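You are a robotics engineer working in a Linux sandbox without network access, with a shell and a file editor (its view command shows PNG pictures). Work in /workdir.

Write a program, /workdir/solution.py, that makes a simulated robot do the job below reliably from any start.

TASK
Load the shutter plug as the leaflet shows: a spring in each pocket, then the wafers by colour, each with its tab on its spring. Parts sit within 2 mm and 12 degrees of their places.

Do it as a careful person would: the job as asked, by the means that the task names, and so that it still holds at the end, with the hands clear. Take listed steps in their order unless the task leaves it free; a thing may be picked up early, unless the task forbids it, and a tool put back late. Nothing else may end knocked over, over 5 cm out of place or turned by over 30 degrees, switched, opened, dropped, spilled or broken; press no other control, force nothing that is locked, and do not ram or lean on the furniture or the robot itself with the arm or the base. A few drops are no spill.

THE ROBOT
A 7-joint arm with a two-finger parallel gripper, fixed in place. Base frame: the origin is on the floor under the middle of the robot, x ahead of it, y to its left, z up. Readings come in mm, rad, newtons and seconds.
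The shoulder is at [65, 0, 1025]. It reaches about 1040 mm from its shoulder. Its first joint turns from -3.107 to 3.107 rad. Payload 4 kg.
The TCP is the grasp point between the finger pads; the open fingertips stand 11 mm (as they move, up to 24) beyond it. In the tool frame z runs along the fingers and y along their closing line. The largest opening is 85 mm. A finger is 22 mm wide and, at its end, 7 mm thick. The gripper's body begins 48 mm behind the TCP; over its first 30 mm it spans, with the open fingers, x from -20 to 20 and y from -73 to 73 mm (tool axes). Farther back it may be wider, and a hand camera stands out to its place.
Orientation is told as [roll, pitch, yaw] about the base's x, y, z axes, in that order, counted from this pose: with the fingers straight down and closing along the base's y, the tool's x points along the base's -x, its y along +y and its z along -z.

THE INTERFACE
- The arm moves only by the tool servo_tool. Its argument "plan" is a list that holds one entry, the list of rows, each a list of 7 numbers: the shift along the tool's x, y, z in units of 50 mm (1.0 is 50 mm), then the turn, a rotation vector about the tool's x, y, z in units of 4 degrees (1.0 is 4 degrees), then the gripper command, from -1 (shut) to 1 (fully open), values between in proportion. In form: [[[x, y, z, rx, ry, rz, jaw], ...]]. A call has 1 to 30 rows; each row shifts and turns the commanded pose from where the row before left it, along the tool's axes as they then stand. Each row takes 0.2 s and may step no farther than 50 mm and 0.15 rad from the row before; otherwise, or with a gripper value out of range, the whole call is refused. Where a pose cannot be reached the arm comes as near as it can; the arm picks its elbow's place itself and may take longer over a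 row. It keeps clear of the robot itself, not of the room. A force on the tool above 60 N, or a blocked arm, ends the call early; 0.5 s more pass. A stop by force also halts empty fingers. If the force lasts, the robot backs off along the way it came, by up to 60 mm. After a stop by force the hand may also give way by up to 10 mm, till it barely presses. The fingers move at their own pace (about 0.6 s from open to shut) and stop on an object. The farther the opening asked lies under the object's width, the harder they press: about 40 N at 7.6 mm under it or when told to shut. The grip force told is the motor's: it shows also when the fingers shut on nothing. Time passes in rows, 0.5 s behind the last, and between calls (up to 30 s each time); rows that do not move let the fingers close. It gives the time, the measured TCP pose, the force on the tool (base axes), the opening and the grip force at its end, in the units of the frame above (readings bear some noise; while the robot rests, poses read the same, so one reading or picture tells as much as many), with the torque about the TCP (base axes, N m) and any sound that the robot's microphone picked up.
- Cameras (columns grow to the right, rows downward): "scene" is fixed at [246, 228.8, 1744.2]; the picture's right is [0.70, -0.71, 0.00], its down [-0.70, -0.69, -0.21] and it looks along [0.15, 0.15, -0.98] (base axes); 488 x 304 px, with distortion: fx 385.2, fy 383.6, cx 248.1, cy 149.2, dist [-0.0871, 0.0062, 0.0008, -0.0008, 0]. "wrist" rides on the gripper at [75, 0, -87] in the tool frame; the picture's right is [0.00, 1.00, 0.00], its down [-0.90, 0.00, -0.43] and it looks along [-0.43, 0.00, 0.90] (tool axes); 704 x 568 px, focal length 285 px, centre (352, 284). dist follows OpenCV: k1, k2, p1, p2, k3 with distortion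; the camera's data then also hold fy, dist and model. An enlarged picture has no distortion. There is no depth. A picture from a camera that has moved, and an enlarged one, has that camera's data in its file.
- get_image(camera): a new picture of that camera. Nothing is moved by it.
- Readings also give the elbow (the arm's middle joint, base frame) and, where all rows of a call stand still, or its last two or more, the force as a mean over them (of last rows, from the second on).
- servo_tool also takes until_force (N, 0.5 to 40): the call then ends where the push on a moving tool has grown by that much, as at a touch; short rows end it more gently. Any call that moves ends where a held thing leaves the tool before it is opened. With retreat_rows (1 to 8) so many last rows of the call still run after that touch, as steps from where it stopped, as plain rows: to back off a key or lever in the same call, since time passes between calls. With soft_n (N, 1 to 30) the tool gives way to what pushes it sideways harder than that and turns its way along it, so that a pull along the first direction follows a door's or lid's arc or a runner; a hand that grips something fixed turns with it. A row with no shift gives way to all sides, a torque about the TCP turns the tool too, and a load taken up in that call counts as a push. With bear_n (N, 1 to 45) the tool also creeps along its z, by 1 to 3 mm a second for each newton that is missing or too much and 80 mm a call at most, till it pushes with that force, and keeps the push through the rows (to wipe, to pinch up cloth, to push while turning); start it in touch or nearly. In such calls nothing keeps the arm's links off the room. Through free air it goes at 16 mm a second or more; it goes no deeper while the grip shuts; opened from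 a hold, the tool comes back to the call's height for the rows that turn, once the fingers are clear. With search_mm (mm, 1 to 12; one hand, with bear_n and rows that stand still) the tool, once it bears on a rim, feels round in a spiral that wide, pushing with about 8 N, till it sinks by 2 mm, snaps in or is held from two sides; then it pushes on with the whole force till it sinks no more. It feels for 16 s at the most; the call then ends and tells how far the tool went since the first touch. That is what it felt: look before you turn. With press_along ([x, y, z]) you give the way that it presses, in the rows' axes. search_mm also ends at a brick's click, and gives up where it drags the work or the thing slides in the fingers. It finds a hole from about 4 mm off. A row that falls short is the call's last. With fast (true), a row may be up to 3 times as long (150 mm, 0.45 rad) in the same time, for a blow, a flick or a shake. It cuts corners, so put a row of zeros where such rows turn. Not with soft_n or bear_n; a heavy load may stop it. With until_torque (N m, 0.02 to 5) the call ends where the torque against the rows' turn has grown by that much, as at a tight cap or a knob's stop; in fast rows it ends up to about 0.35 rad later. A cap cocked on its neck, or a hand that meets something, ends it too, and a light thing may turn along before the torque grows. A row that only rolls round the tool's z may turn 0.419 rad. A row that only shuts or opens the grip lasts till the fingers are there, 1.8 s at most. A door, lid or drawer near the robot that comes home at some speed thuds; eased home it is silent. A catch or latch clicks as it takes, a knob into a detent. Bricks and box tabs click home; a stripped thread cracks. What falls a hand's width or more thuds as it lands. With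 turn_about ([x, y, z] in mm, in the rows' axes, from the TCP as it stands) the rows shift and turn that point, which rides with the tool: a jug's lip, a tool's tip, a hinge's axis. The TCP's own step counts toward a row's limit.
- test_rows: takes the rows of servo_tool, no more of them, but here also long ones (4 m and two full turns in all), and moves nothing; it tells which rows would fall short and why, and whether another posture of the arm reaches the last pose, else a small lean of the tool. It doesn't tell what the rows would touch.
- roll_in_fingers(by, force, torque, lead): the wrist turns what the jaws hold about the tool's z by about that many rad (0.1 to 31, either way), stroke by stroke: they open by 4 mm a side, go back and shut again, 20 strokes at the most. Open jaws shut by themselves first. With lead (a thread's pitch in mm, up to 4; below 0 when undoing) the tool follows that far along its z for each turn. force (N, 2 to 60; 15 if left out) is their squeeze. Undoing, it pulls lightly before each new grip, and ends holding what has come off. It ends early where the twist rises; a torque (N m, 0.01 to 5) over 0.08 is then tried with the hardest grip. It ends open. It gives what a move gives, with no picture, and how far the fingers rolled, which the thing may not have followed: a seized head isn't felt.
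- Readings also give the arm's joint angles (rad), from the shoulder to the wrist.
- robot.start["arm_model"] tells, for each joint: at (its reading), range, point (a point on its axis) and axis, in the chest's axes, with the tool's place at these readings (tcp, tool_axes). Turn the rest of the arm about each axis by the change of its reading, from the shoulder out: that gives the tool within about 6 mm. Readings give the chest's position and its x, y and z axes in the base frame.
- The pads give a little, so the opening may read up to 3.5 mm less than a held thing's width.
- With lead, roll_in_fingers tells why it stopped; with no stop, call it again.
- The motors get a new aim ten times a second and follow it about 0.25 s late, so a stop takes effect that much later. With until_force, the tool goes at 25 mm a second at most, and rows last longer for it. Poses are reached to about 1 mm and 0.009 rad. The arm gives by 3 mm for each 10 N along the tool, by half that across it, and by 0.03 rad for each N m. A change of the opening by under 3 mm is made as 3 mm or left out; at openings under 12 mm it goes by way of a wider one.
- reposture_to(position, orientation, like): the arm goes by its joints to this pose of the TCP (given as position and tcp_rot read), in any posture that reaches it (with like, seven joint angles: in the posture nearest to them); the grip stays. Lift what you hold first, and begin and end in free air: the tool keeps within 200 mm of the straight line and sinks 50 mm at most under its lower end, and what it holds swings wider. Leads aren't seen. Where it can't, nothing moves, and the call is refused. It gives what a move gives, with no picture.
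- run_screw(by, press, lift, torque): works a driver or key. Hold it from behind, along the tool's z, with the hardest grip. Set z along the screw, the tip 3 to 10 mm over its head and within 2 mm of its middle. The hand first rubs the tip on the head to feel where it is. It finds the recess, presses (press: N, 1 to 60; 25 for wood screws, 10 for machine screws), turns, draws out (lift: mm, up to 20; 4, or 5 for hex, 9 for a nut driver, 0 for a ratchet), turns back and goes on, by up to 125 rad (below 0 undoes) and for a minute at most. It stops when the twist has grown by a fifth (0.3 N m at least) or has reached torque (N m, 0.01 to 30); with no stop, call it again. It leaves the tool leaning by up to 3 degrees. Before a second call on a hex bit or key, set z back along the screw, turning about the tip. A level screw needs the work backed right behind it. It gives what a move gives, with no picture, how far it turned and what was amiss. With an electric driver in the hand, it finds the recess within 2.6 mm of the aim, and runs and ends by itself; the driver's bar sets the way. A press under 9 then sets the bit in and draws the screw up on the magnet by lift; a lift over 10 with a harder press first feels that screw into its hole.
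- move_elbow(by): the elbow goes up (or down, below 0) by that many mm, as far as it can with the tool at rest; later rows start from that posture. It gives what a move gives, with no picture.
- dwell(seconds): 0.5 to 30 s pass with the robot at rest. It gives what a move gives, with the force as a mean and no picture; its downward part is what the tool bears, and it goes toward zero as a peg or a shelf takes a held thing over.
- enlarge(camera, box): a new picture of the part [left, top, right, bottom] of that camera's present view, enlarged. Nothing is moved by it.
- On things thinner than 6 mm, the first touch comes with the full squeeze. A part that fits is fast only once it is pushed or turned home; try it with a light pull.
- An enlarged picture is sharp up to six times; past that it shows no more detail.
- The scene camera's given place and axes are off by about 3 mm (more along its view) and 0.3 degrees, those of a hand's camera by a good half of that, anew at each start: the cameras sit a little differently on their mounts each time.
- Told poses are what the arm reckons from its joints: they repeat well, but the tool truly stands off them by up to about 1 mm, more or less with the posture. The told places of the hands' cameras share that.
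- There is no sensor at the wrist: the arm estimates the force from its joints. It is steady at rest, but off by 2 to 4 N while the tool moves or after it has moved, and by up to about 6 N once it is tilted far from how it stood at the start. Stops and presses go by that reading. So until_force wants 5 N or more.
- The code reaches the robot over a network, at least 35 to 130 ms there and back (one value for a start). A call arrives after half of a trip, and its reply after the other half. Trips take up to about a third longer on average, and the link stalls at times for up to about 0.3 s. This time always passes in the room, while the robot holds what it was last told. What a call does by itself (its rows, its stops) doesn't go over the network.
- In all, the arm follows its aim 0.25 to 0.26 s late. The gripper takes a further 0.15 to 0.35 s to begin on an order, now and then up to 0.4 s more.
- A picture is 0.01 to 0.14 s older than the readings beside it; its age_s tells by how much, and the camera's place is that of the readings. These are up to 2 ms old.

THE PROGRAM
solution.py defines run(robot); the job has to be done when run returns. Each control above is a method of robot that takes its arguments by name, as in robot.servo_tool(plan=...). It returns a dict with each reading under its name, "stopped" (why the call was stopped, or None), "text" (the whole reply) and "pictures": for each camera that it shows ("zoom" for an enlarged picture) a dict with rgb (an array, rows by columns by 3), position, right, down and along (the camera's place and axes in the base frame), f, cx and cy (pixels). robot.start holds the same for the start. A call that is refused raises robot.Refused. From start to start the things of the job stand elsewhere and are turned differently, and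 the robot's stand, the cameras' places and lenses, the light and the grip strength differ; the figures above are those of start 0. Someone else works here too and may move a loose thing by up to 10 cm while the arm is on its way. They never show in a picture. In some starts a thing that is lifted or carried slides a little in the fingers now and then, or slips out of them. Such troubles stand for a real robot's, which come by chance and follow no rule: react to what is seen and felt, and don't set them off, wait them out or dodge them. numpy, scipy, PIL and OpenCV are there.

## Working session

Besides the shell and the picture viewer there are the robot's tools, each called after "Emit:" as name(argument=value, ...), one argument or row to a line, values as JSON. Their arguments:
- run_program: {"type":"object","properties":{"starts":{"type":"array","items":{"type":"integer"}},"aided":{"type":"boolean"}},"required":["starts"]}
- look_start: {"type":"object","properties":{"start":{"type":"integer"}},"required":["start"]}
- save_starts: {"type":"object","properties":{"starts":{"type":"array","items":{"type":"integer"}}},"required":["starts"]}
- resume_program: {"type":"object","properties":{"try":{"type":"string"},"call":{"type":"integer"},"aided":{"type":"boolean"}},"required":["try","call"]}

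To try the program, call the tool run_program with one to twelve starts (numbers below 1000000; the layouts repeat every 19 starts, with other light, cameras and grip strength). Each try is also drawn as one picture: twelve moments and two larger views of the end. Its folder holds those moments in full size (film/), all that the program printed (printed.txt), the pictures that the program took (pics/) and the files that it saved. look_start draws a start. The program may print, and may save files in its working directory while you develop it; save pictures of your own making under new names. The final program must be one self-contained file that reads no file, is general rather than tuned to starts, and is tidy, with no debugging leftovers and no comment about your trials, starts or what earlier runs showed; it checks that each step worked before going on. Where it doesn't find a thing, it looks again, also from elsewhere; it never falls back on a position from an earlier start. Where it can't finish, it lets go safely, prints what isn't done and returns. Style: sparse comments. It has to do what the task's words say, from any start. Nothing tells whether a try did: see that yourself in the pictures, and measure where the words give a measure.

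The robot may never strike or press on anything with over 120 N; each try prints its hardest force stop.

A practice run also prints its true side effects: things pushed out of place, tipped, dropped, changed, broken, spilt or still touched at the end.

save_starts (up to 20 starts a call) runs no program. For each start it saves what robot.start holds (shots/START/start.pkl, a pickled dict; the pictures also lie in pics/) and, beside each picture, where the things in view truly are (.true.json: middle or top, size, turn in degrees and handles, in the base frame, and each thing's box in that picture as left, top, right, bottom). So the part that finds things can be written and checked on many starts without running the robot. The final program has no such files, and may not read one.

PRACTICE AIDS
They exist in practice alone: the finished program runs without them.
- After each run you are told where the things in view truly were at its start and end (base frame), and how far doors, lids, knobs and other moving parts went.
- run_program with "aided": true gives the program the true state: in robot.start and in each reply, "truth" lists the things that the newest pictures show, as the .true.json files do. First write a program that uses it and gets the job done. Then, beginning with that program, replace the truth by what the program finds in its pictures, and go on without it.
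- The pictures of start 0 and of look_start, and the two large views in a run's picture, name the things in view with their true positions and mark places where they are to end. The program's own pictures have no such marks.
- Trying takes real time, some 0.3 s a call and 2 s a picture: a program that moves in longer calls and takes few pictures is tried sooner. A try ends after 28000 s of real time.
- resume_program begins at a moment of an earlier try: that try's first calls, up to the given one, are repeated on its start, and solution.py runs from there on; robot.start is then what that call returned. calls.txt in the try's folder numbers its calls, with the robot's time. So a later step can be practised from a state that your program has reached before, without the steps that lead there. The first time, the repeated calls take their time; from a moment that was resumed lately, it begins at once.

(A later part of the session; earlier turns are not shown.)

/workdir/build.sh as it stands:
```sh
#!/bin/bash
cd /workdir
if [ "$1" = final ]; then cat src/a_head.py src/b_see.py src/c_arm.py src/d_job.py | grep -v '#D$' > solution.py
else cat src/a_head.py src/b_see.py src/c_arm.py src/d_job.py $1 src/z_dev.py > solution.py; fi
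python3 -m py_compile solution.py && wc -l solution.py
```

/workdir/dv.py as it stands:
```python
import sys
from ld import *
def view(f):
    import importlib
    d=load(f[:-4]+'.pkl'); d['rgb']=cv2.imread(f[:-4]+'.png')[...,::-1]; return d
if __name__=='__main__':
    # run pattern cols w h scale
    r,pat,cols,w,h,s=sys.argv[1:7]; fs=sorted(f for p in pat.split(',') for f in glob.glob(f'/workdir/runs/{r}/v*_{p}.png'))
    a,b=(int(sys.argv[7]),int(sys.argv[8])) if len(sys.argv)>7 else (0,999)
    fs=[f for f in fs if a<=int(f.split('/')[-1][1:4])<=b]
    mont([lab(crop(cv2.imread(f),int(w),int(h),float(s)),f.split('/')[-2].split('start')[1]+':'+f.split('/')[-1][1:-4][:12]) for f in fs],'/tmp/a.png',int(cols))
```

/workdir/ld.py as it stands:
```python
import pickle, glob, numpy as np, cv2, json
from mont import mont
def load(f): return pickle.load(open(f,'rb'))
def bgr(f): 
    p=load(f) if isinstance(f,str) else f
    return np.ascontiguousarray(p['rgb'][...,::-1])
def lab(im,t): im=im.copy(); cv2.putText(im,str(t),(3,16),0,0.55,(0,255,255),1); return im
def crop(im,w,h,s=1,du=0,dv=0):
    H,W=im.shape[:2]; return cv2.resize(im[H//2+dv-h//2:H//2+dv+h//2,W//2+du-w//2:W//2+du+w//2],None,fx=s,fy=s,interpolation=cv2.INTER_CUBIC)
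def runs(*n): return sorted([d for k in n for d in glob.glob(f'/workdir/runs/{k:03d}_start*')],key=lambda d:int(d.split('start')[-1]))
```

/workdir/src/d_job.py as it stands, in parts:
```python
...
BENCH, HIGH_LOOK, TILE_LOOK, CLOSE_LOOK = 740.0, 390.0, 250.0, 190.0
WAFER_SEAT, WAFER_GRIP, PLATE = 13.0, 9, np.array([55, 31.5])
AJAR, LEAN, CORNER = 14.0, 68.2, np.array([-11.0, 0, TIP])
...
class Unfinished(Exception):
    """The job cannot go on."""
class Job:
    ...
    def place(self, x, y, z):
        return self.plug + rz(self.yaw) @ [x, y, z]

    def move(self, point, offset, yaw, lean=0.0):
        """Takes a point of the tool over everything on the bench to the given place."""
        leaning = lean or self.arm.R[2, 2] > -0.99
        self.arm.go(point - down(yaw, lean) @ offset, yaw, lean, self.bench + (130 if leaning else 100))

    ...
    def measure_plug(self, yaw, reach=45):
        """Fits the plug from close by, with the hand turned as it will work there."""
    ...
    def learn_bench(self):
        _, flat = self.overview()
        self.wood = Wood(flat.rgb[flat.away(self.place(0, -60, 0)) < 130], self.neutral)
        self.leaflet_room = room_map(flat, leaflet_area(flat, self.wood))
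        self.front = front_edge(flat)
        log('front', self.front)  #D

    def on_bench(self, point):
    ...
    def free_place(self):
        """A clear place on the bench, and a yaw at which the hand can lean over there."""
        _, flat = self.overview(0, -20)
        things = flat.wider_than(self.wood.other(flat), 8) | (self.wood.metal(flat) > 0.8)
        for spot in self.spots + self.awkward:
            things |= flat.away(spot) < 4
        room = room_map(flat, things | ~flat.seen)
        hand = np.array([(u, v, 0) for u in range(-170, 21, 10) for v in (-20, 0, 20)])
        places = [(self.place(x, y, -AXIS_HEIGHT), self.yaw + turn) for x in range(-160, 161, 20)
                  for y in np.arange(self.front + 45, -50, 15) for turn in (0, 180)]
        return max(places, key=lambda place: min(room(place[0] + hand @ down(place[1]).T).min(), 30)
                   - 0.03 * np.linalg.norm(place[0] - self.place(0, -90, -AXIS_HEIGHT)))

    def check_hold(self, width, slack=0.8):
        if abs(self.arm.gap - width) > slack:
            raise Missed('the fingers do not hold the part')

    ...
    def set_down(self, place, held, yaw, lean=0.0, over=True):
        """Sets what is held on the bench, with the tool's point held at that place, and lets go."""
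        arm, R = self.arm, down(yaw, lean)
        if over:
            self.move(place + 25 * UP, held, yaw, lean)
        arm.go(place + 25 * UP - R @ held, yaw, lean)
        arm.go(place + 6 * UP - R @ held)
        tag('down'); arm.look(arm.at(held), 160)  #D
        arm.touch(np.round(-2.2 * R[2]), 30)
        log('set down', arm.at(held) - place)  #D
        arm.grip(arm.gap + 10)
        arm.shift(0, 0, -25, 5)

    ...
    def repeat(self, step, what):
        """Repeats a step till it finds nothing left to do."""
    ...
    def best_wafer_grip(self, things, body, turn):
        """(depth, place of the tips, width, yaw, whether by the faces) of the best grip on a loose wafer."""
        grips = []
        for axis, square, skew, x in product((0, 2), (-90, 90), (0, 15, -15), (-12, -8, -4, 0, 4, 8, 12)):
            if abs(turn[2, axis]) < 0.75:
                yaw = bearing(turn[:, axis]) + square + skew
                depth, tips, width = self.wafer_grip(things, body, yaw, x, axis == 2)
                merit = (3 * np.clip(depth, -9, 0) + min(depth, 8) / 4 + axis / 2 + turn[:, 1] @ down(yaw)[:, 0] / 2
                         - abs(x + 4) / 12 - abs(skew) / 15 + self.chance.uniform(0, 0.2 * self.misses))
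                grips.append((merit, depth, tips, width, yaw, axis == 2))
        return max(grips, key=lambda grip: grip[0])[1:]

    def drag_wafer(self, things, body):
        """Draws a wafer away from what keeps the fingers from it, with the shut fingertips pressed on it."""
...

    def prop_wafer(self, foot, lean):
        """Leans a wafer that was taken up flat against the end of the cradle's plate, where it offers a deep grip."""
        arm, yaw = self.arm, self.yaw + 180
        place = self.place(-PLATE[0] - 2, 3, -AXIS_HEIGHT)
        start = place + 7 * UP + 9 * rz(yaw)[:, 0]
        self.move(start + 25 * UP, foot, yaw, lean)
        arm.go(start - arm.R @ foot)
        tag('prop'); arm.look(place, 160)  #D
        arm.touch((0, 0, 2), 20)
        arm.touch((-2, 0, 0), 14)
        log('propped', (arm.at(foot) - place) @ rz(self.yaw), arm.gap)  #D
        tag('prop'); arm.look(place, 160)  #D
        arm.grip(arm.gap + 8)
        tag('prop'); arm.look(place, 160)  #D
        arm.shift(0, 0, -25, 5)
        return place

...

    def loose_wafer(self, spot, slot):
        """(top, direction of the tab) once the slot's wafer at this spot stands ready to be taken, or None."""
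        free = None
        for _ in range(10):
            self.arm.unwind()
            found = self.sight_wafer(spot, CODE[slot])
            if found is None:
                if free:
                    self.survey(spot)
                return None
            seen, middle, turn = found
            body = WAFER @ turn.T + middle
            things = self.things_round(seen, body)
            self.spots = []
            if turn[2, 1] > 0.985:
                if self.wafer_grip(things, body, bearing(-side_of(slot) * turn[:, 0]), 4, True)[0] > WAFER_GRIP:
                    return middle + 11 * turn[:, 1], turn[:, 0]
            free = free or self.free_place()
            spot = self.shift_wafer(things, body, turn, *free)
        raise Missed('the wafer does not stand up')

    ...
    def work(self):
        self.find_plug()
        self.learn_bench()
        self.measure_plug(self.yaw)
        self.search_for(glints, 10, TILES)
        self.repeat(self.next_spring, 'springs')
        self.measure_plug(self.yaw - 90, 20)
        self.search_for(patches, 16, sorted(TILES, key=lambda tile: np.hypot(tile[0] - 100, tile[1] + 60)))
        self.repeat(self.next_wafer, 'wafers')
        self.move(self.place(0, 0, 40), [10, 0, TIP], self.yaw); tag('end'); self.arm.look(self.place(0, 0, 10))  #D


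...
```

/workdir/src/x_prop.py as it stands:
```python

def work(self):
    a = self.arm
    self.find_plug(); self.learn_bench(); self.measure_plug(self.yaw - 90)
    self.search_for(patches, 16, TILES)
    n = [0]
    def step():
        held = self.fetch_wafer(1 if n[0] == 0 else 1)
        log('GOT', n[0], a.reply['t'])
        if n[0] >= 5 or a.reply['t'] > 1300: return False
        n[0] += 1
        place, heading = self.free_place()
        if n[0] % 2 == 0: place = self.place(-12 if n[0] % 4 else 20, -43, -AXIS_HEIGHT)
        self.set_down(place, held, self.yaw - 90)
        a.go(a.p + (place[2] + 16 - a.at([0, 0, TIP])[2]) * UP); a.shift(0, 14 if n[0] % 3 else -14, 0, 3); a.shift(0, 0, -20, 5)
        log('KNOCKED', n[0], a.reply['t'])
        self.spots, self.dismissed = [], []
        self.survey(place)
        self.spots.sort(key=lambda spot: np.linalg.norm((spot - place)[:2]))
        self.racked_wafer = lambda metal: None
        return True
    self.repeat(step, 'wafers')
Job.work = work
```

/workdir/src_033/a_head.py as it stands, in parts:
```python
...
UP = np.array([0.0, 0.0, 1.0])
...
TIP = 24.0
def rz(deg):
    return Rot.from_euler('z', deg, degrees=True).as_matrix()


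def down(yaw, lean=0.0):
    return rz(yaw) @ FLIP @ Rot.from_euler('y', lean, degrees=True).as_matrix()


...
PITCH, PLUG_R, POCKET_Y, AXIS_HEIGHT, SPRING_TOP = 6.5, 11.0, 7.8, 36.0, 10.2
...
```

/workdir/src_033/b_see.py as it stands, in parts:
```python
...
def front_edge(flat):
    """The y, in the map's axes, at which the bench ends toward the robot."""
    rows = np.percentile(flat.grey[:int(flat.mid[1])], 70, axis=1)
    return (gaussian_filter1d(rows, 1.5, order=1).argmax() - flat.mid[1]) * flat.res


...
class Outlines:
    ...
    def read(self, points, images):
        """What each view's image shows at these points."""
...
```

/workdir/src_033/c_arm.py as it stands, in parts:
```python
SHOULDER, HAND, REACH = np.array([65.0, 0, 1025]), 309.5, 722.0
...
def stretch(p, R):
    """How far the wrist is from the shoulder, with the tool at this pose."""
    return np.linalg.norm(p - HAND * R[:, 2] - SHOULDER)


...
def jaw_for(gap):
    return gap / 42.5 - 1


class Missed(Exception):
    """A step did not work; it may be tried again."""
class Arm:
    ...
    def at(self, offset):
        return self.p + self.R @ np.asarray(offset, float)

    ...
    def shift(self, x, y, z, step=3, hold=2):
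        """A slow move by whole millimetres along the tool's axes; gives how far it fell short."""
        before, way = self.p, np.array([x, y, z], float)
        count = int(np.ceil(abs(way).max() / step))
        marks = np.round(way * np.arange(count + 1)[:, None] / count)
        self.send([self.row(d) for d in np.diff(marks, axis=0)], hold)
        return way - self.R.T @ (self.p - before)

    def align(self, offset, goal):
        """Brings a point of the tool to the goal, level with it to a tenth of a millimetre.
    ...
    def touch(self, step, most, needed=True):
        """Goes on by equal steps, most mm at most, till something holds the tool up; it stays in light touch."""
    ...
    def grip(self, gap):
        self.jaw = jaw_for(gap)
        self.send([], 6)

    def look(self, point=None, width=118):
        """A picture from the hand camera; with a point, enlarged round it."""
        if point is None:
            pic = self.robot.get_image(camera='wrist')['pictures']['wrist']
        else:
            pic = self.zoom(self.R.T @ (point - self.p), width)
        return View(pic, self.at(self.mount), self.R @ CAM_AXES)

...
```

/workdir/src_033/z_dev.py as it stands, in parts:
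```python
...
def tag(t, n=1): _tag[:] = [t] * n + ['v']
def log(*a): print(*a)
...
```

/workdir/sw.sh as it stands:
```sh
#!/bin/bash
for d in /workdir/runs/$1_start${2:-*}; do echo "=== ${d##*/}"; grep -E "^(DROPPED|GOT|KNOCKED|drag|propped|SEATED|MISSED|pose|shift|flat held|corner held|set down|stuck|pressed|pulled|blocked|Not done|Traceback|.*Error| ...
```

View /tmp/a.png

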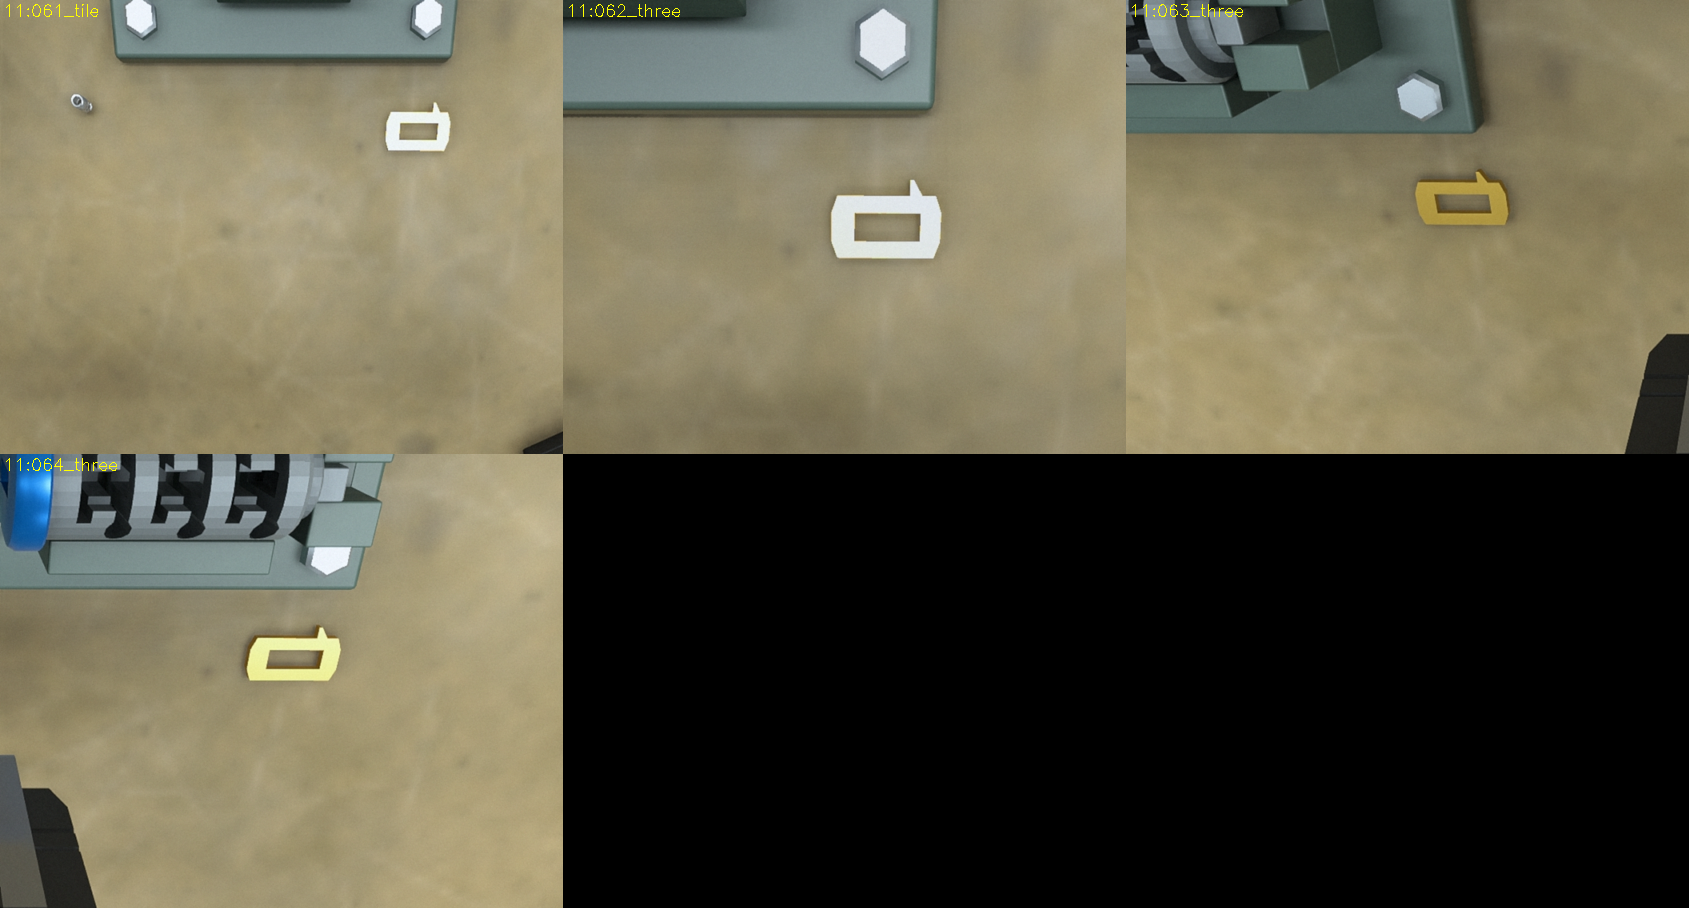

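```bash
cd /workdir; python3 - <<'E'
s=open('src/d_job.py').read()
a=s.index('    def prop_wafer('); b=s.index('    def loose_wafer(')
new='''    def regrip_flat(self, middle, side):
        """Lays a wafer that is held flat on the cradle's plate, its top overhanging, and takes it anew aslant.

        Its top lies toward that side of the tool's x. Gives its lower end's place in the tool.
        """
        arm, along = self.arm, rz(self.yaw)[:, 0]
        on_edge = [middle + side * (11 - OVERHANG), 0, TIP]
        self.move(self.ledge + 14 * UP, on_edge, self.yaw + 90 - 90 * side)
        arm.align(on_edge, self.ledge + 6 * UP)
        arm.touch((0, 0, 2), 12)
        log('laid', (arm.at(on_edge) - self.ledge) @ rz(self.yaw), arm.gap)  #D
        foot = arm.at(on_edge) + (22 - OVERHANG) * along + UP
        arm.grip(22)
        tag('prop'); arm.look(self.ledge, 160)  #D
        on_edge = [9.5 - OVERHANG, 0, TIP]
        self.move(self.ledge + 14 * UP, on_edge, self.yaw, LEAN - 90)
        arm.align(on_edge, self.ledge + 6 * UP)
        arm.touch((1, 0, 2), 12)
        tag('prop'); arm.look(self.ledge, 160)  #D
        arm.grip(9)
        log('regrip', (arm.at(on_edge) - self.ledge) @ rz(self.yaw), arm.gap)  #D
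        tag('prop'); arm.look(self.ledge, 160)  #D
        self.check_hold(14.0, 1.5)
        foot = arm.R.T @ (foot - arm.p) * [1, 0, 1]
        arm.shift(-4, 0, -10)
        return foot

    def shift_wafer(self, things, body, turn, place, heading):
        """Brings a loose wafer one step nearer to standing free; gives its new place."""
        arm = self.arm
        depth, tips, width, yaw, faces = self.best_wafer_grip(things, body, turn)
        log('shift', depth, tips - body.mean(0), width, yaw, faces)  #D
        if depth < -1:
            return self.drag_wafer(things, body)
        arm.jaw = jaw_for(max(width + 6, AJAR))
        over = np.append(tips[:2], body[:, 2].max() + 4)
        self.move(over + 6 * UP, [0, 0, TIP], yaw)
        arm.align([0, 0, TIP], over)
        arm.touch((0, 0, 2), over[2] - tips[2] + 4, False)
        tag('flat'); arm.look(body.mean(0), 160)  #D
        top, body = turn[:, 1] @ arm.R, (body - arm.p) @ arm.R
        middle = (body[:, 0].max() + body[:, 0].min()) / 2
        self.held = np.array([middle, 0, max(body[:, 2].max(), TIP)])
        arm.grip(max(width - 5, 0))
        tilt = np.degrees(np.arctan2(top[0], -top[2]))
        log('flat held', arm.gap, arm.at([0, 0, TIP]) - tips, 'tilt', tilt, middle)  #D
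        if not max(width - 5, 0) + 1.2 < arm.gap < 16 or arm.shift(0, 0, -8)[2] < -5:
            arm.grip(arm.gap + 10)
            raise Missed('the fingers do not hold the wafer')
        if not faces and abs(abs(tilt) - 90) < 10 and abs(middle) < 6:
            foot, lean = self.regrip_flat(middle, np.sign(tilt)), LEAN
        else:
            lean = min(tilt, LEAN) if -35 < tilt < (110 if faces else 50) else LEAN if abs(tilt) > 135 else 0
            up = down(heading, lean)[2]
            lowest = min((body @ up).min(), CORNER @ up, CORNER * [-1, 1, 1] @ up)
            foot = (body.mean(0) + up * (lowest - body.mean(0) @ up)) * [1, 0, 1]
        self.set_down(place, foot, heading, lean)
        return place

'''
s=s[:a]+new+s[b:]
s=s.replace("""(-12, -8, -4, 0, 4, 8, 12)):
            if abs(turn[2, axis]) < 0.75:""","""(-12, -8, -4, 0, 4, 8, 12)):
            if abs(turn[2, axis]) < 0.75 and (axis or not skew):""")
s=s.replace("WAFER_SEAT, WAFER_GRIP, PLATE = 13.0, 9, np.array([55, 31.5])","WAFER_SEAT, WAFER_GRIP, OVERHANG, PLATE = 13.0, 9, 7.5, np.array([55, 31.5])")
s=s.replace("""        self.front = front_edge(flat)
""","""        self.front = front_edge(flat)
        self.ledge = self.place(-PLATE[0], 0, 8 - AXIS_HEIGHT)
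""")
s=s.replace("""        self.learn_bench()
        self.measure_plug(self.yaw)
""","""        self.measure_plug(self.yaw)
        self.learn_bench()
""")
s=s.replace("""        return max(places, key=lambda place: min(room(place[0] + hand @ down(place[1]).T).min(), 30)
""","""        places = [(point, yaw) for point, yaw in places
                  if stretch(point - down(yaw, LEAN) @ CORNER, down(yaw, LEAN)) < REACH - 5]
        return max(places, key=lambda place: min(room(place[0] + hand @ down(place[1]).T).min(), 30)
""")
s=s.replace('''        arm, R = self.arm, down(yaw, lean)
        if over:
            self.move(place + 25 * UP, held, yaw, lean)
''','''        arm, R = self.arm, down(yaw, lean)
        if over:
            self.move(place + 35 * UP, held, yaw, lean * (lean < 40))
''')
open('src/d_job.py','w').write(s)
s=open('src/x_prop.py').read()
s=s.replace("self.learn_bench(); self.measure_plug(self.yaw - 90)","self.measure_plug(self.yaw - 90); self.learn_bench()").replace("> 1300","> 900")
s=s.replace("    self.repeat(step, 'wafers')","    self.repeat(step, 'wafers')\n_sight = Job.sight_wafer\ndef _sw(self, *a):\n    if self.arm.reply['t'] > 1000: raise Unfinished('time')\n    return _sight(self, *a)\nJob.sight_wafer = _sw")
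open('src/x_prop.py','w').write(s)
E
./build.sh src/x_prop.py; sed -i 's/|propped|/|laid|regrip|/' sw.sh; tail -12 src/x_prop.py
```

```text
1591 solution.py
        self.spots, self.dismissed = [], []
        self.survey(place)
        self.spots.sort(key=lambda spot: np.linalg.norm((spot - place)[:2]))
        self.racked_wafer = lambda metal: None
        return True
    self.repeat(step, 'wafers')
_sight = Job.sight_wafer
def _sw(self, *a):
    if self.arm.reply['t'] > 1000: raise Unfinished('time')
    return _sight(self, *a)
Job.sight_wafer = _sw
Job.work = work
```

Emit:
run_program(
  starts=[14,5,11,9],
)

```text
start 14: the program ran to its end; ended at 1018 s after 618 calls; force stops 0; side effects: lp wafer5 is still touched; picture: runs/035_start14/film.png
truly, at the start (base frame, mm): brass wafer middle [379.0, 256.0, 763.0], turned -29.0 degrees; spring holder middle [319.0, 456.0, 750.0], turned -45.0 degrees; shutter plug middle [460.0, 354.0, 776.0], turned -45.0 degrees; wafer holder middle [440.0, 221.0, 749.0], turned -29.0 degrees
truly, at the end (base frame, mm): wafer spring middle [231.0, 501.0, 746.0], turned -148.0 degrees; copper wafer middle [502.0, 188.0, 763.0], turned -29.0 degrees; wafer spring middle [260.0, 467.0, 742.0], turned -24.0 degrees; brass wafer middle [404.0, 243.0, 763.0], turned -29.0 degrees; steel wafer middle [453.0, 215.0, 763.0], turned -29.0 degrees; steel wafer middle [428.0, 229.0, 763.0], turned -29.0 degrees; wafer spring middle [370.0, 388.0, 746.0], turned 149.0 degrees; copper wafer middle [477.0, 202.0, 763.0], turned -29.0 degrees; wafer spring middle [344.0, 393.0, 746.0], turned -171.0 degrees; brass wafer middle [298.0, 275.0, 866.0], turned 134.0 degrees; wafer holder middle [440.0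, 221.0, 749.0], turned -29.0 degrees; shutter plug middle [460.0, 354.0, 776.0], turned -45.0 degrees; spring holder middle [319.0, 456.0, 750.0], turned -45.0 degrees; leaflet middle [584.0, 556.0, 873.0], turned -43.0 degrees

start 5: the program ran to its end; ended at 927 s after 567 calls; force stops 0; side effects: lp wafer5 is still touched; picture: runs/035_start5/film.png
truly, at the start (base frame, mm): wafer spring middle [367.0, 575.0, 746.0], turned -89.0 degrees; copper wafer middle [696.0, 278.0, 763.0], turned -23.0 degrees; brass wafer middle [593.0, 322.0, 763.0], turned -23.0 degrees; wafer spring middle [478.0, 631.0, 746.0], turned 155.0 degrees; steel wafer middle [645.0, 300.0, 763.0], turned -23.0 degrees; steel wafer middle [619.0, 311.0, 763.0], turned -23.0 degrees; copper wafer middle [671.0, 289.0, 763.0], turned -23.0 degrees; brass wafer middle [568.0, 333.0, 763.0], turned -23.0 degrees; wafer holder middle [632.0, 305.0, 749.0], turned -23.0 degrees; shutter plug middle [566.0, 460.0, 776.0], turned -45.0 degrees; spring holder middle [424.0, 559.0, 750.0], turned -45.0 degrees
truly, at the end (base frame, mm): wafer spring middle [367.0, 575.0, 746.0], turned -89.0 degrees; copper wafer middle [696.0, 278.0, 763.0], turned -23.0 degrees; wafer spring middle [450.0, 607.0, 746.0], turned 177.0 degrees; brass wafer middle [593.0, 322.0, 763.0], turned -23.0 degrees; steel wafer middle [645.0, 300.0, 763.0], turned -23.0 degrees; steel wafer middle [619.0, 311.0, 763.0], turned -23.0 degrees; copper wafer middle [671.0, 289.0, 763.0], turned -23.0 degrees; brass wafer middle [446.0, 340.0, 866.0], turned -44.0 degrees; shutter plug middle [566.0, 460.0, 776.0], turned -45.0 degrees; wafer holder middle [631.0, 305.0, 749.0], turned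 -23.0 degrees; spring holder middle [424.0, 559.0, 750.0], turned -45.0 degrees; leaflet middle [748.0, 660.0, 873.0], turned -43.0 degrees

start 11: the program ran to its end; ended at 1066 s after 646 calls; force stops 0; side effects: none; picture: runs/035_start11/film.png
truly, at the start (base frame, mm): copper wafer middle [522.0, 134.0, 763.0], turned -18.0 degrees; spring holder middle [283.0, 488.0, 750.0], turned -45.0 degrees
truly, at the end (base frame, mm): copper wafer middle [522.0, 134.0, 763.0], turned -18.0 degrees; brass wafer middle [336.0, 300.0, 751.0], turned -43.0 degrees; shutter plug middle [424.0, 389.0, 776.0], turned -45.0 degrees; wafer holder middle [455.0, 154.0, 749.0], turned -18.0 degrees; spring holder middle [283.0, 488.0, 750.0], turned -45.0 degrees

start 9: the program ran to its end; ended at 1060 s after 653 calls; force stops 0; side effects: none; picture: runs/035_start9/film.png
truly, at the start (base frame, mm): copper wafer middle [524.0, 286.0, 763.0], turned -39.0 degrees; brass wafer middle [437.0, 356.0, 763.0], turned -39.0 degrees
truly, at the end (base frame, mm): brass wafer middle [458.0, 339.0, 763.0], turned -39.0 degrees; steel wafer middle [502.0, 304.0, 763.0], turned -39.0 degrees; steel wafer middle [480.0, 321.0, 763.0], turned -39.0 degrees; copper wafer middle [524.0, 286.0, 763.0], turned -39.0 degrees; brass wafer middle [379.0, 401.0, 751.0], turned -43.0 degrees; wafer holder middle [490.0, 312.0, 749.0], turned -39.0 degrees; shutter plug middle [495.0, 460.0, 776.0], turned -45.0 degrees
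```

```bash
cd /workdir; ./sw.sh 035 14 110; ./sw.sh 035 5 110
```

```text
=== 035_start14
GOT 0 38.8
set down [-0.42  0.48 -0.2 ]
KNOCKED 1 64.5
pose [ -72.75 -109.2     1.71] [-0.08 -0.02 -1.  ] 0.96 919 brass
shift 1.99 [-3.53  2.14 -1.65] 14.16 -45.26 False
flat held 13.9 [0.34 0.22 0.4 ] tilt 90.98 -4.15
laid [0.25 0.1  0.53] 13.6
regrip [-0.82 -0.58  0.01] 13.9
set down [ 1.23 -0.77 -1.1 ]
pose [ -58.69 -170.64   11.36] [ 0.04  1.   -0.02] 0.99 501 brass
GOT 1 196.3
set down [0.37 0.87 1.67]
KNOCKED 2 222.0
pose [ -0.83 -41.83   1.78] [-0.08 -0.04  1.  ] 0.97 950 brass
shift -29.95 [ 2.09 -3.55 30.12] 14.16 -225.61 False
drag [ 0.02 -1.    0.  ] [-5.15 -5.06 -1.9 ]
pose [  0.5  -57.91   1.41] [-0.08 -0.01  1.  ] 0.97 1021 brass
shift -0.16 [ 2.09 -3.55  0.53] 14.15 -225.38 False
flat held 13.9 [-0.26 -0.11 -1.47] tilt 90.56 -3.85
laid [-0.01 -0.02  0.23] 13.9
regrip [-0.93 -0.27 -0.02] 13.9
set down [ 0.34 -0.08  1.01]
pose [ -47.71 -107.28    1.38] [-0.07 -0.01  1.  ] 0.97 512 brass
shift 2.10 [-5.3   6.   -1.33] 11.38 -225.80 False
flat held 11.2 [-0.76 -0.37  0.41] tilt 90.29 8.00
set down [-0.43  0.7  -0.14]
pose [ -60.56 -109.38    1.38] [-0.09  0.    1.  ] 0.97 1030 brass
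shift 1.73 [ 2.19 -3.5  -1.35] 14.14 -223.75 False
flat held 13.9 [-0.05  0.33  0.53] tilt 89.78 -3.93
laid [0.35 0.52 0.33] 13.9
regrip [-1.64 -0.31 -0.32] 13.9
set down [ 0.43 -0.25  1.22]
pose [ -71.84 -106.18    1.99] [-0.07 -0.02 -1.  ] 0.96 642 brass
shift 1.99 [-3.44  2.28 -1.62] 14.16 -47.57 False
flat held 8.1 [-0.41  0.59  1.89] tilt 90.97 -3.82
MISSED the fingers do not hold the wafer [328.7 332.  765.9] 18.3 [0.32, 0.93, -0.90, 1.90, 1.0, 0.84, 0.5
pose [ -70.67 -104.79    1.63] [-0.06 -0.01 -1.  ] 0.96 728 brass
shift 1.99 [-3.75  1.73 -1.47] 14.17 -38.87 False
flat held 13.9 [-0.01 -0.24  0.29] tilt 90.42 -3.93
laid [-0.37  0.5   0.43] 13.9
regrip [-2.49 -0.43 -0.82] 13.9
set down [ 0.32 -0.29 -0.5 ]
pose [ -47.47 -171.04    1.36] [ 0.07 -0.05 -1.  ] 0.97 563 brass
shift 2.50 [-6.01  5.29 -1.37] 11.40 135.81 False
flat held 11.2 [0.02 0.23 0.43] tilt 92.91 7.91
set down [ 0.22  0.21 -0.56]
pose [ -60.14 -168.75    1.62] [ 0.07 -0.03 -1.  ] 0.97 1058 brass
shift 2.44 [ 3.54 -2.11 -1.64] 14.18 135.00 False
flat held 13.9 [0.1  0.35 0.53] tilt 91.94 -3.79
laid [-0.07 -0.09  0.43] 13.9
regrip [-2.09  0.08 -0.69] 13.9
set down [ 0.42 -0.93  1.07]
pose [ -58.7  -171.8    11.66] [ 0.04  1.   -0.02] 0.99 534 brass
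GOT 2 825.9
set down [0.4  0.32 0.66]
KNOCKED 3 852.9
pose [ -47.61 -108.5     1.94] [-0.06 -0.03  1.  ] 0.97 926 brass
shift 1.99 [ 2.12 -3.53 -1.61] 14.17 -225.01 False
flat held 10.8 [0.04 0.11 1.73] tilt 92.01 -3.88
MISSED stopped in row 4: the held thing left the tool; the commanded pose is now the measured one [350.4 306.6
pose [ -48.34 -105.92    1.42] [-0.07  0.01  1.  ] 0.97 775 brass
shift 1.94 [ 1.96 -3.63 -1.4 ] 14.17 -227.52 False
flat held 13.9 [0.28 0.19 0.43] tilt 89.54 -4.12
laid [-0.45 -0.61  0.42] 13.9
regrip [-1.83  0.34 -0.69] 13.9
set down [-0.19 -0.28  1.37]
pose [ -59.17 -166.93   11.58] [-0.01  1.    0.02] 0.99 481 brass
GOT 3 1016.3
real time 616.59
=== 035_start5
GOT 0 41.7
set down [ 0.49  0.49 -0.08]
KNOCKED 1 67.7
pose [  11.8  -108.73    1.32] [-0.07 -0.01  1.  ] 0.97 837 brass
shift 1.75 [ 2.12 -3.54 -1.3 ] 14.16 -225.01 False
flat held 14.0 [-0.28  0.28 -0.08] tilt 90.35 -3.90
laid [0.18 1.02 3.12] 14.0
regrip [-1.8   0.58 -0.63] 14.0
set down [ 1.03 -0.08  0.2 ]
pose [ -43.49 -106.46    1.58] [-0.08 -0.02  1.  ] 0.96 335 brass
shift 1.83 [ 2.16 -3.51 -1.54] 14.16 -224.37 False
flat held 14.0 [-0.22  0.02 -0.18] tilt 91.43 -3.85
laid [-0.08 -0.04  0.02] 14.0
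regrip [-0.55  0.3  -0.19] 14.0
set down [ 0.76 -0.06  0.68]
pose [ -58.91 -106.2    11.02] [-0.    1.    0.02] 0.99 489 brass
GOT 1 296.5
set down [0.03 1.34 0.03]
KNOCKED 2 320.1
pose [ -0.51 -42.76   1.42] [-0.06 -0.03  1.  ] 0.97 850 brass
shift -28.27 [ 2.15 -3.52 28.7 ] 14.17 -224.59 False
drag [ 0.04 -1.    0.  ] [-5.02 -5.1  -3.36]
pose [-55.84 -85.55   1.58] [-0.08 -0.03  1.  ] 0.97 1007 brass
shift 1.84 [ 2.01 -3.6  -1.55] 14.16 -226.89 False
flat held 14.0 [ 0.66 -0.15 -0.28] tilt 91.63 -4.94
laid [0.   0.15 0.03] 14.0
regrip [-2.15  0.6  -0.83] 14.0
set down [0.52 0.14 0.06]
pose [   1.29 -151.73   11.29] [0.   1.   0.02] 0.99 526 brass
GOT 2 499.7
set down [ 0.1  -0.21  0.19]
KNOCKED 3 522.0
pose [  -9.98 -109.95    1.47] [-0.07 -0.02 -1.  ] 0.96 856 brass
shift 1.82 [-3.54  2.11 -1.44] 14.16 -44.88 False
flat held 14.0 [ 0.13  0.61 -0.08] tilt 91.19 -4.21
laid [-0.33  0.34  0.13] 14.0
regrip [-0.51  0.35  0.2 ] 14.0
set down [ 0.75  0.26 -0.67]
pose [  12.98 -165.7     1.34] [-0.06 -0.01  1.  ] 0.97 448 brass
shift 1.78 [ 2.24 -3.46 -1.31] 14.17 -222.98 False
flat held 14.0 [ 0.1   0.13 -0.08] tilt 90.48 -4.03
laid [-0.13  0.27  0.43] 13.5
regrip [-1.57  0.29 -0.6 ] 14.0
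set down [-0.39  0.08 -0.13]
pose [  11.88 -172.12    1.13] [ 0.08 -0.02 -1.  ] 0.97 596 brass
shift 1.83 [ 3.47 -2.23 -1.16] 14.16 133.09 False
flat held 14.0 [0.39 0.72 0.02] tilt 91.15 -3.79
laid [-0.05  0.03 -0.07] 14.0
regrip [-1.47  0.21 -0.71] 14.0
set down [-0.27  0.39  0.18]
pose [  12.24 -166.59    1.22] [-0.09 -0.01  1.  ] 0.96 495 brass
shift 1.49 [ 2.25 -3.46 -1.18] 14.14 -222.88 False
flat held 14.0 [ 0.43  0.97 -0.28] tilt 90.75 -4.15
laid [0.03 0.12 0.22] 14.0
regrip [-0.95  0.65 -0.41] 14.0
set down [-0.13  0.11 -0.52]
pose [  -0.13 -170.76   10.95] [ 0.02  1.   -0.02] 0.99 476 brass
GOT 3 925.4
real time 570.87
```

```bash
cd /workdir; ./sw.sh 035 11 110; ./sw.sh 035 9 110; python3 dv.py '035_start5' prop,down 4 704 568 0.6 20 60
```

```text
=== 035_start11
GOT 0 52.8
set down [0.48 0.57 0.39]
KNOCKED 1 78.9
pose [ -12.57 -123.62    0.94] [-0.04 -0.01 -1.  ] 0.96 717 brass
shift 1.59 [-3.54  2.13 -0.92] 14.19 -45.17 False
flat held 13.7 [0.38 0.63 0.27] tilt 90.89 -4.06
laid [0.27 0.09 0.38] 13.7
regrip [-0.44  0.67 -0.16] 14.1
set down [ 0.61 -0.22 -0.05]
pose [ -67.73 -125.98    1.05] [ 0.07 -0.02 -1.  ] 0.96 561 brass
shift 1.82 [ 3.46 -2.25 -1.07] 14.18 132.72 False
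flat held 14.1 [ 0.26 -0.6  -0.23] tilt 91.35 -4.74
laid [0.18 0.02 0.08] 14.1
regrip [-1.29 -0.05 -0.71] 14.1
set down [ 0.58 -0.38 -0.88]
pose [ -66.58 -126.03    1.36] [ 0.05 -0.04 -1.  ] 0.96 532 brass
shift 2.35 [ 3.51 -2.18 -1.38] 14.20 133.97 False
flat held 14.1 [0.53 0.93 0.07] tilt 92.04 -3.90
laid [-0.2   0.28  0.17] 13.7
regrip [-1.05  0.28 -0.67] 14.1
set down [ 0.46 -0.78 -1.2 ]
pose [ -90.98 -126.73    0.96] [ 0.05 -0.02  1.  ] 0.96 580 brass
shift 1.83 [-2.21  3.49 -0.97] 14.19 -43.48 False
flat held 14.1 [-0.51  0.6  -0.03] tilt 91.17 -4.87
laid [-0.09  0.47  0.07] 14.1
regrip [-1.    1.02 -0.58] 14.1
set down [ 0.44 -0.05 -0.11]
pose [ -79.65 -121.24   10.81] [0.   1.   0.02] 0.99 506 brass
GOT 1 539.1
set down [ 0.34  0.51 -0.08]
KNOCKED 2 561.5
pose [-24.2  -42.45   1.12] [-0.04 -0.01 -1.  ] 0.96 767 brass
shift -28.36 [ 2.08 -3.56 28.99] 14.18 -45.49 False
drag [ 0.03 -1.    0.  ] [-5.26 -5.17 -0.99]
pose [-24.69 -58.98   0.92] [-0.01 -0.04 -1.  ] 0.96 841 brass
shift 1.47 [-3.62  1.98 -0.74] 14.20 -42.82 False
flat held 14.1 [ 0.17  0.08 -0.19] tilt 92.21 -4.08
laid [-0.04  0.3   0.07] 13.7
regrip [-1.    0.9  -0.68] 14.1
set down [ 0.48 -0.5  -0.66]
pose [   0.78 -126.1    11.23] [0.01 1.   0.02] 0.99 463 brass
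GOT 2 736.3
set down [0.66 0.54 0.46]
KNOCKED 3 763.9
pose [ -11.34 -123.66    0.93] [-0.03 -0.01 -1.  ] 0.96 756 brass
shift 1.63 [-3.57  2.07 -0.92] 14.19 -44.35 False
flat held 14.1 [ 0.15  0.2  -0.03] tilt 90.70 -4.17
laid [-0.47  0.59  0.18] 13.7
regrip [-2.47 -0.08 -1.25] 14.1
set down [ 1.2  -0.68 -1.49]
pose [ -79.02 -125.36   11.  ] [0.01 1.   0.02] 0.99 451 brass
GOT 3 890.7
set down [0.52 0.16 0.12]
KNOCKED 4 918.0
pose [  7.65 -41.86   1.28] [-0.06  0.01 -1.  ] 0.96 812 brass
shift -29.92 [-3.51  2.17 30.53] 14.17 -45.90 False
drag [-0.06 -1.    0.  ] [-4.76 -5.1  -1.27]
pose [  6.31 -59.28   1.09] [-0.04 -0.01 -1.  ] 0.96 895 brass
shift 1.71 [-3.6   2.01 -1.07] 14.18 -43.28 False
flat held 14.1 [1.34 1.02 0.18] tilt 90.42 -3.77
laid [-0.37  0.09  0.08] 14.1
regrip [-1.27  0.36 -0.73] 14.1
set down [ 0.53 -0.09 -0.26]
Not done: time
real time 659.47
=== 035_start9
GOT 0 41.2
set down [-0.3   0.4   0.09]
KNOCKED 1 67.5
pose [ -52.96 -168.37    1.13] [-0.04 -0.02 -1.  ] 0.96 773 brass
shift 1.74 [-3.54  2.12 -1.11] 14.19 -45.08 False
flat held 14.0 [0.01 0.14 0.07] tilt 91.18 -4.11
laid [-0.33  0.21  0.37] 14.0
regrip [-0.14 -0.3  -0.14] 14.0
set down [ 0.35 -0.23 -0.28]
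pose [-118.97 -169.46   10.61] [0.04 1.   0.02] 0.98 479 brass
GOT 1 200.5
MISSED stopped in row 23: the held thing left the tool; the commanded pose is now the measured one [ 390.5  40
pose [-46.29  24.98  10.1 ] [-0.11 -0.95 -0.3 ] 0.69 476 steel
pose [-150.08   45.06   11.25] [-0.07  1.   -0.  ] 0.34 73 brass
pose [-115.19  -25.92   19.76] [-0.06  1.    0.06] 0.34 63 steel
pose [-292.66  -50.28   11.35] [-0.01  1.    0.  ] 0.32 63 brass
pose [-212.26   33.24   11.8 ] [-0.02  1.    0.08] 0.30 63 brass
pose [-173.87 -111.9    10.74] [-0.09  1.    0.  ] 0.41 124 brass
pose [-175.72  -40.38   11.32] [-0.19  0.98  0.04] 0.34 110 steel
pose [ -71.2  -110.75    0.92] [ 0.08 -0.    1.  ] 0.96 739 brass
shift 1.56 [-3.66  1.9  -0.95] 14.16 -13.20 False
flat held 14.0 [-0.07  0.31 -0.03] tilt 90.36 -4.30
laid [0.19 0.33 0.28] 14.0
regrip [-0.92  0.03 -0.34] 14.0
set down [ 1.22 -0.35 -0.84]
pose [ -26.67 -165.13    1.16] [-0.07 -0.01  1.  ] 0.95 422 brass
shift 1.61 [ 2.04 -3.58 -1.13] 14.16 -226.19 False
flat held 14.0 [ 0.42 -0.09  0.17] tilt 90.14 -4.46
laid [-0.45  0.07  0.37] 14.0
regrip [-0.66 -0.6  -0.17] 14.0
set down [ 0.3  -0.1   0.41]
pose [ -39.62 -164.72   11.35] [-0.    1.   -0.02] 0.99 488 brass
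GOT 2 513.1
set down [-0.43  1.09  0.54]
KNOCKED 3 535.5
pose [ -52.15 -168.21    1.6 ] [-0.07 -0.01 -1.  ] 0.97 779 brass
shift 1.99 [-3.5   2.18 -1.57] 14.16 -46.06 False
flat held 14.0 [ 0.27  1.08 -0.13] tilt 90.72 -4.68
laid [0.07 0.12 0.37] 14.0
regrip [-0.71  0.16 -0.26] 14.0
set down [ 0.88 -0.39  0.01]
pose [-106.88 -124.04    1.54] [ 0.07 -0.01 -1.  ] 0.95 545 brass
shift 2.11 [ 3.58 -2.06 -1.42] 14.17 135.92 False
MISSED stopped in row 2: the held thing left the tool; the commanded pose is now the measured one [336.2 447.1
pose [-107.11 -124.25    0.98] [ 0.04 -0.03 -1.  ] 0.96 588 brass
shift 1.92 [ 3.16 -2.65 -0.99] 14.19 125.82 False
flat held 14.0 [-0.25 -0.02  0.07] tilt 91.46 -4.14
laid [-0.13  0.35  0.47] 14.0
regrip [-2.15  0.78 -0.85] 14.0
set down [ 0.3   1.06 -0.62]
pose [ 111.29 -179.49    1.14] [-0.05 -0.02  1.  ] 0.96 519 brass
shift 1.61 [ 2.16 -3.51 -1.12] 14.18 -224.29 False
flat held 14.0 [0.43 0.88 0.07] tilt 91.35 -4.12
laid [ 0.03 -0.07 -0.03] 14.0
regrip [-0.12  0.31 -0.06] 14.0
set down [-0.13  0.42  0.95]
pose [  99.35 -184.57   10.82] [0.04 1.   0.02] 0.98 469 brass
GOT 3 896.2
set down [ 0.25  0.71 -0.08]
KNOCKED 4 923.1
pose [  7.24 -41.86   1.63] [-0.07 -0.04 -1.  ] 0.96 807 brass
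shift -29.15 [-3.55  2.09 29.44] 14.17 -44.46 False
drag [-0.05 -1.    0.  ] [-5.54 -4.74 -1.79]
pose [  6.6  -58.79   1.62] [-0.1   0.03 -1.  ] 0.96 947 brass
shift 1.61 [-3.57  2.07 -1.18] 14.15 -44.31 False
flat held 14.0 [ 0.1  -0.05 -0.13] tilt 88.51 -4.09
laid [ 0.06 -0.28  0.18] 14.0
regrip [-1.25  0.02 -0.36] 14.0
set down [ 0.03  0.03 -0.12]
Not done: time
real time 658.38
```

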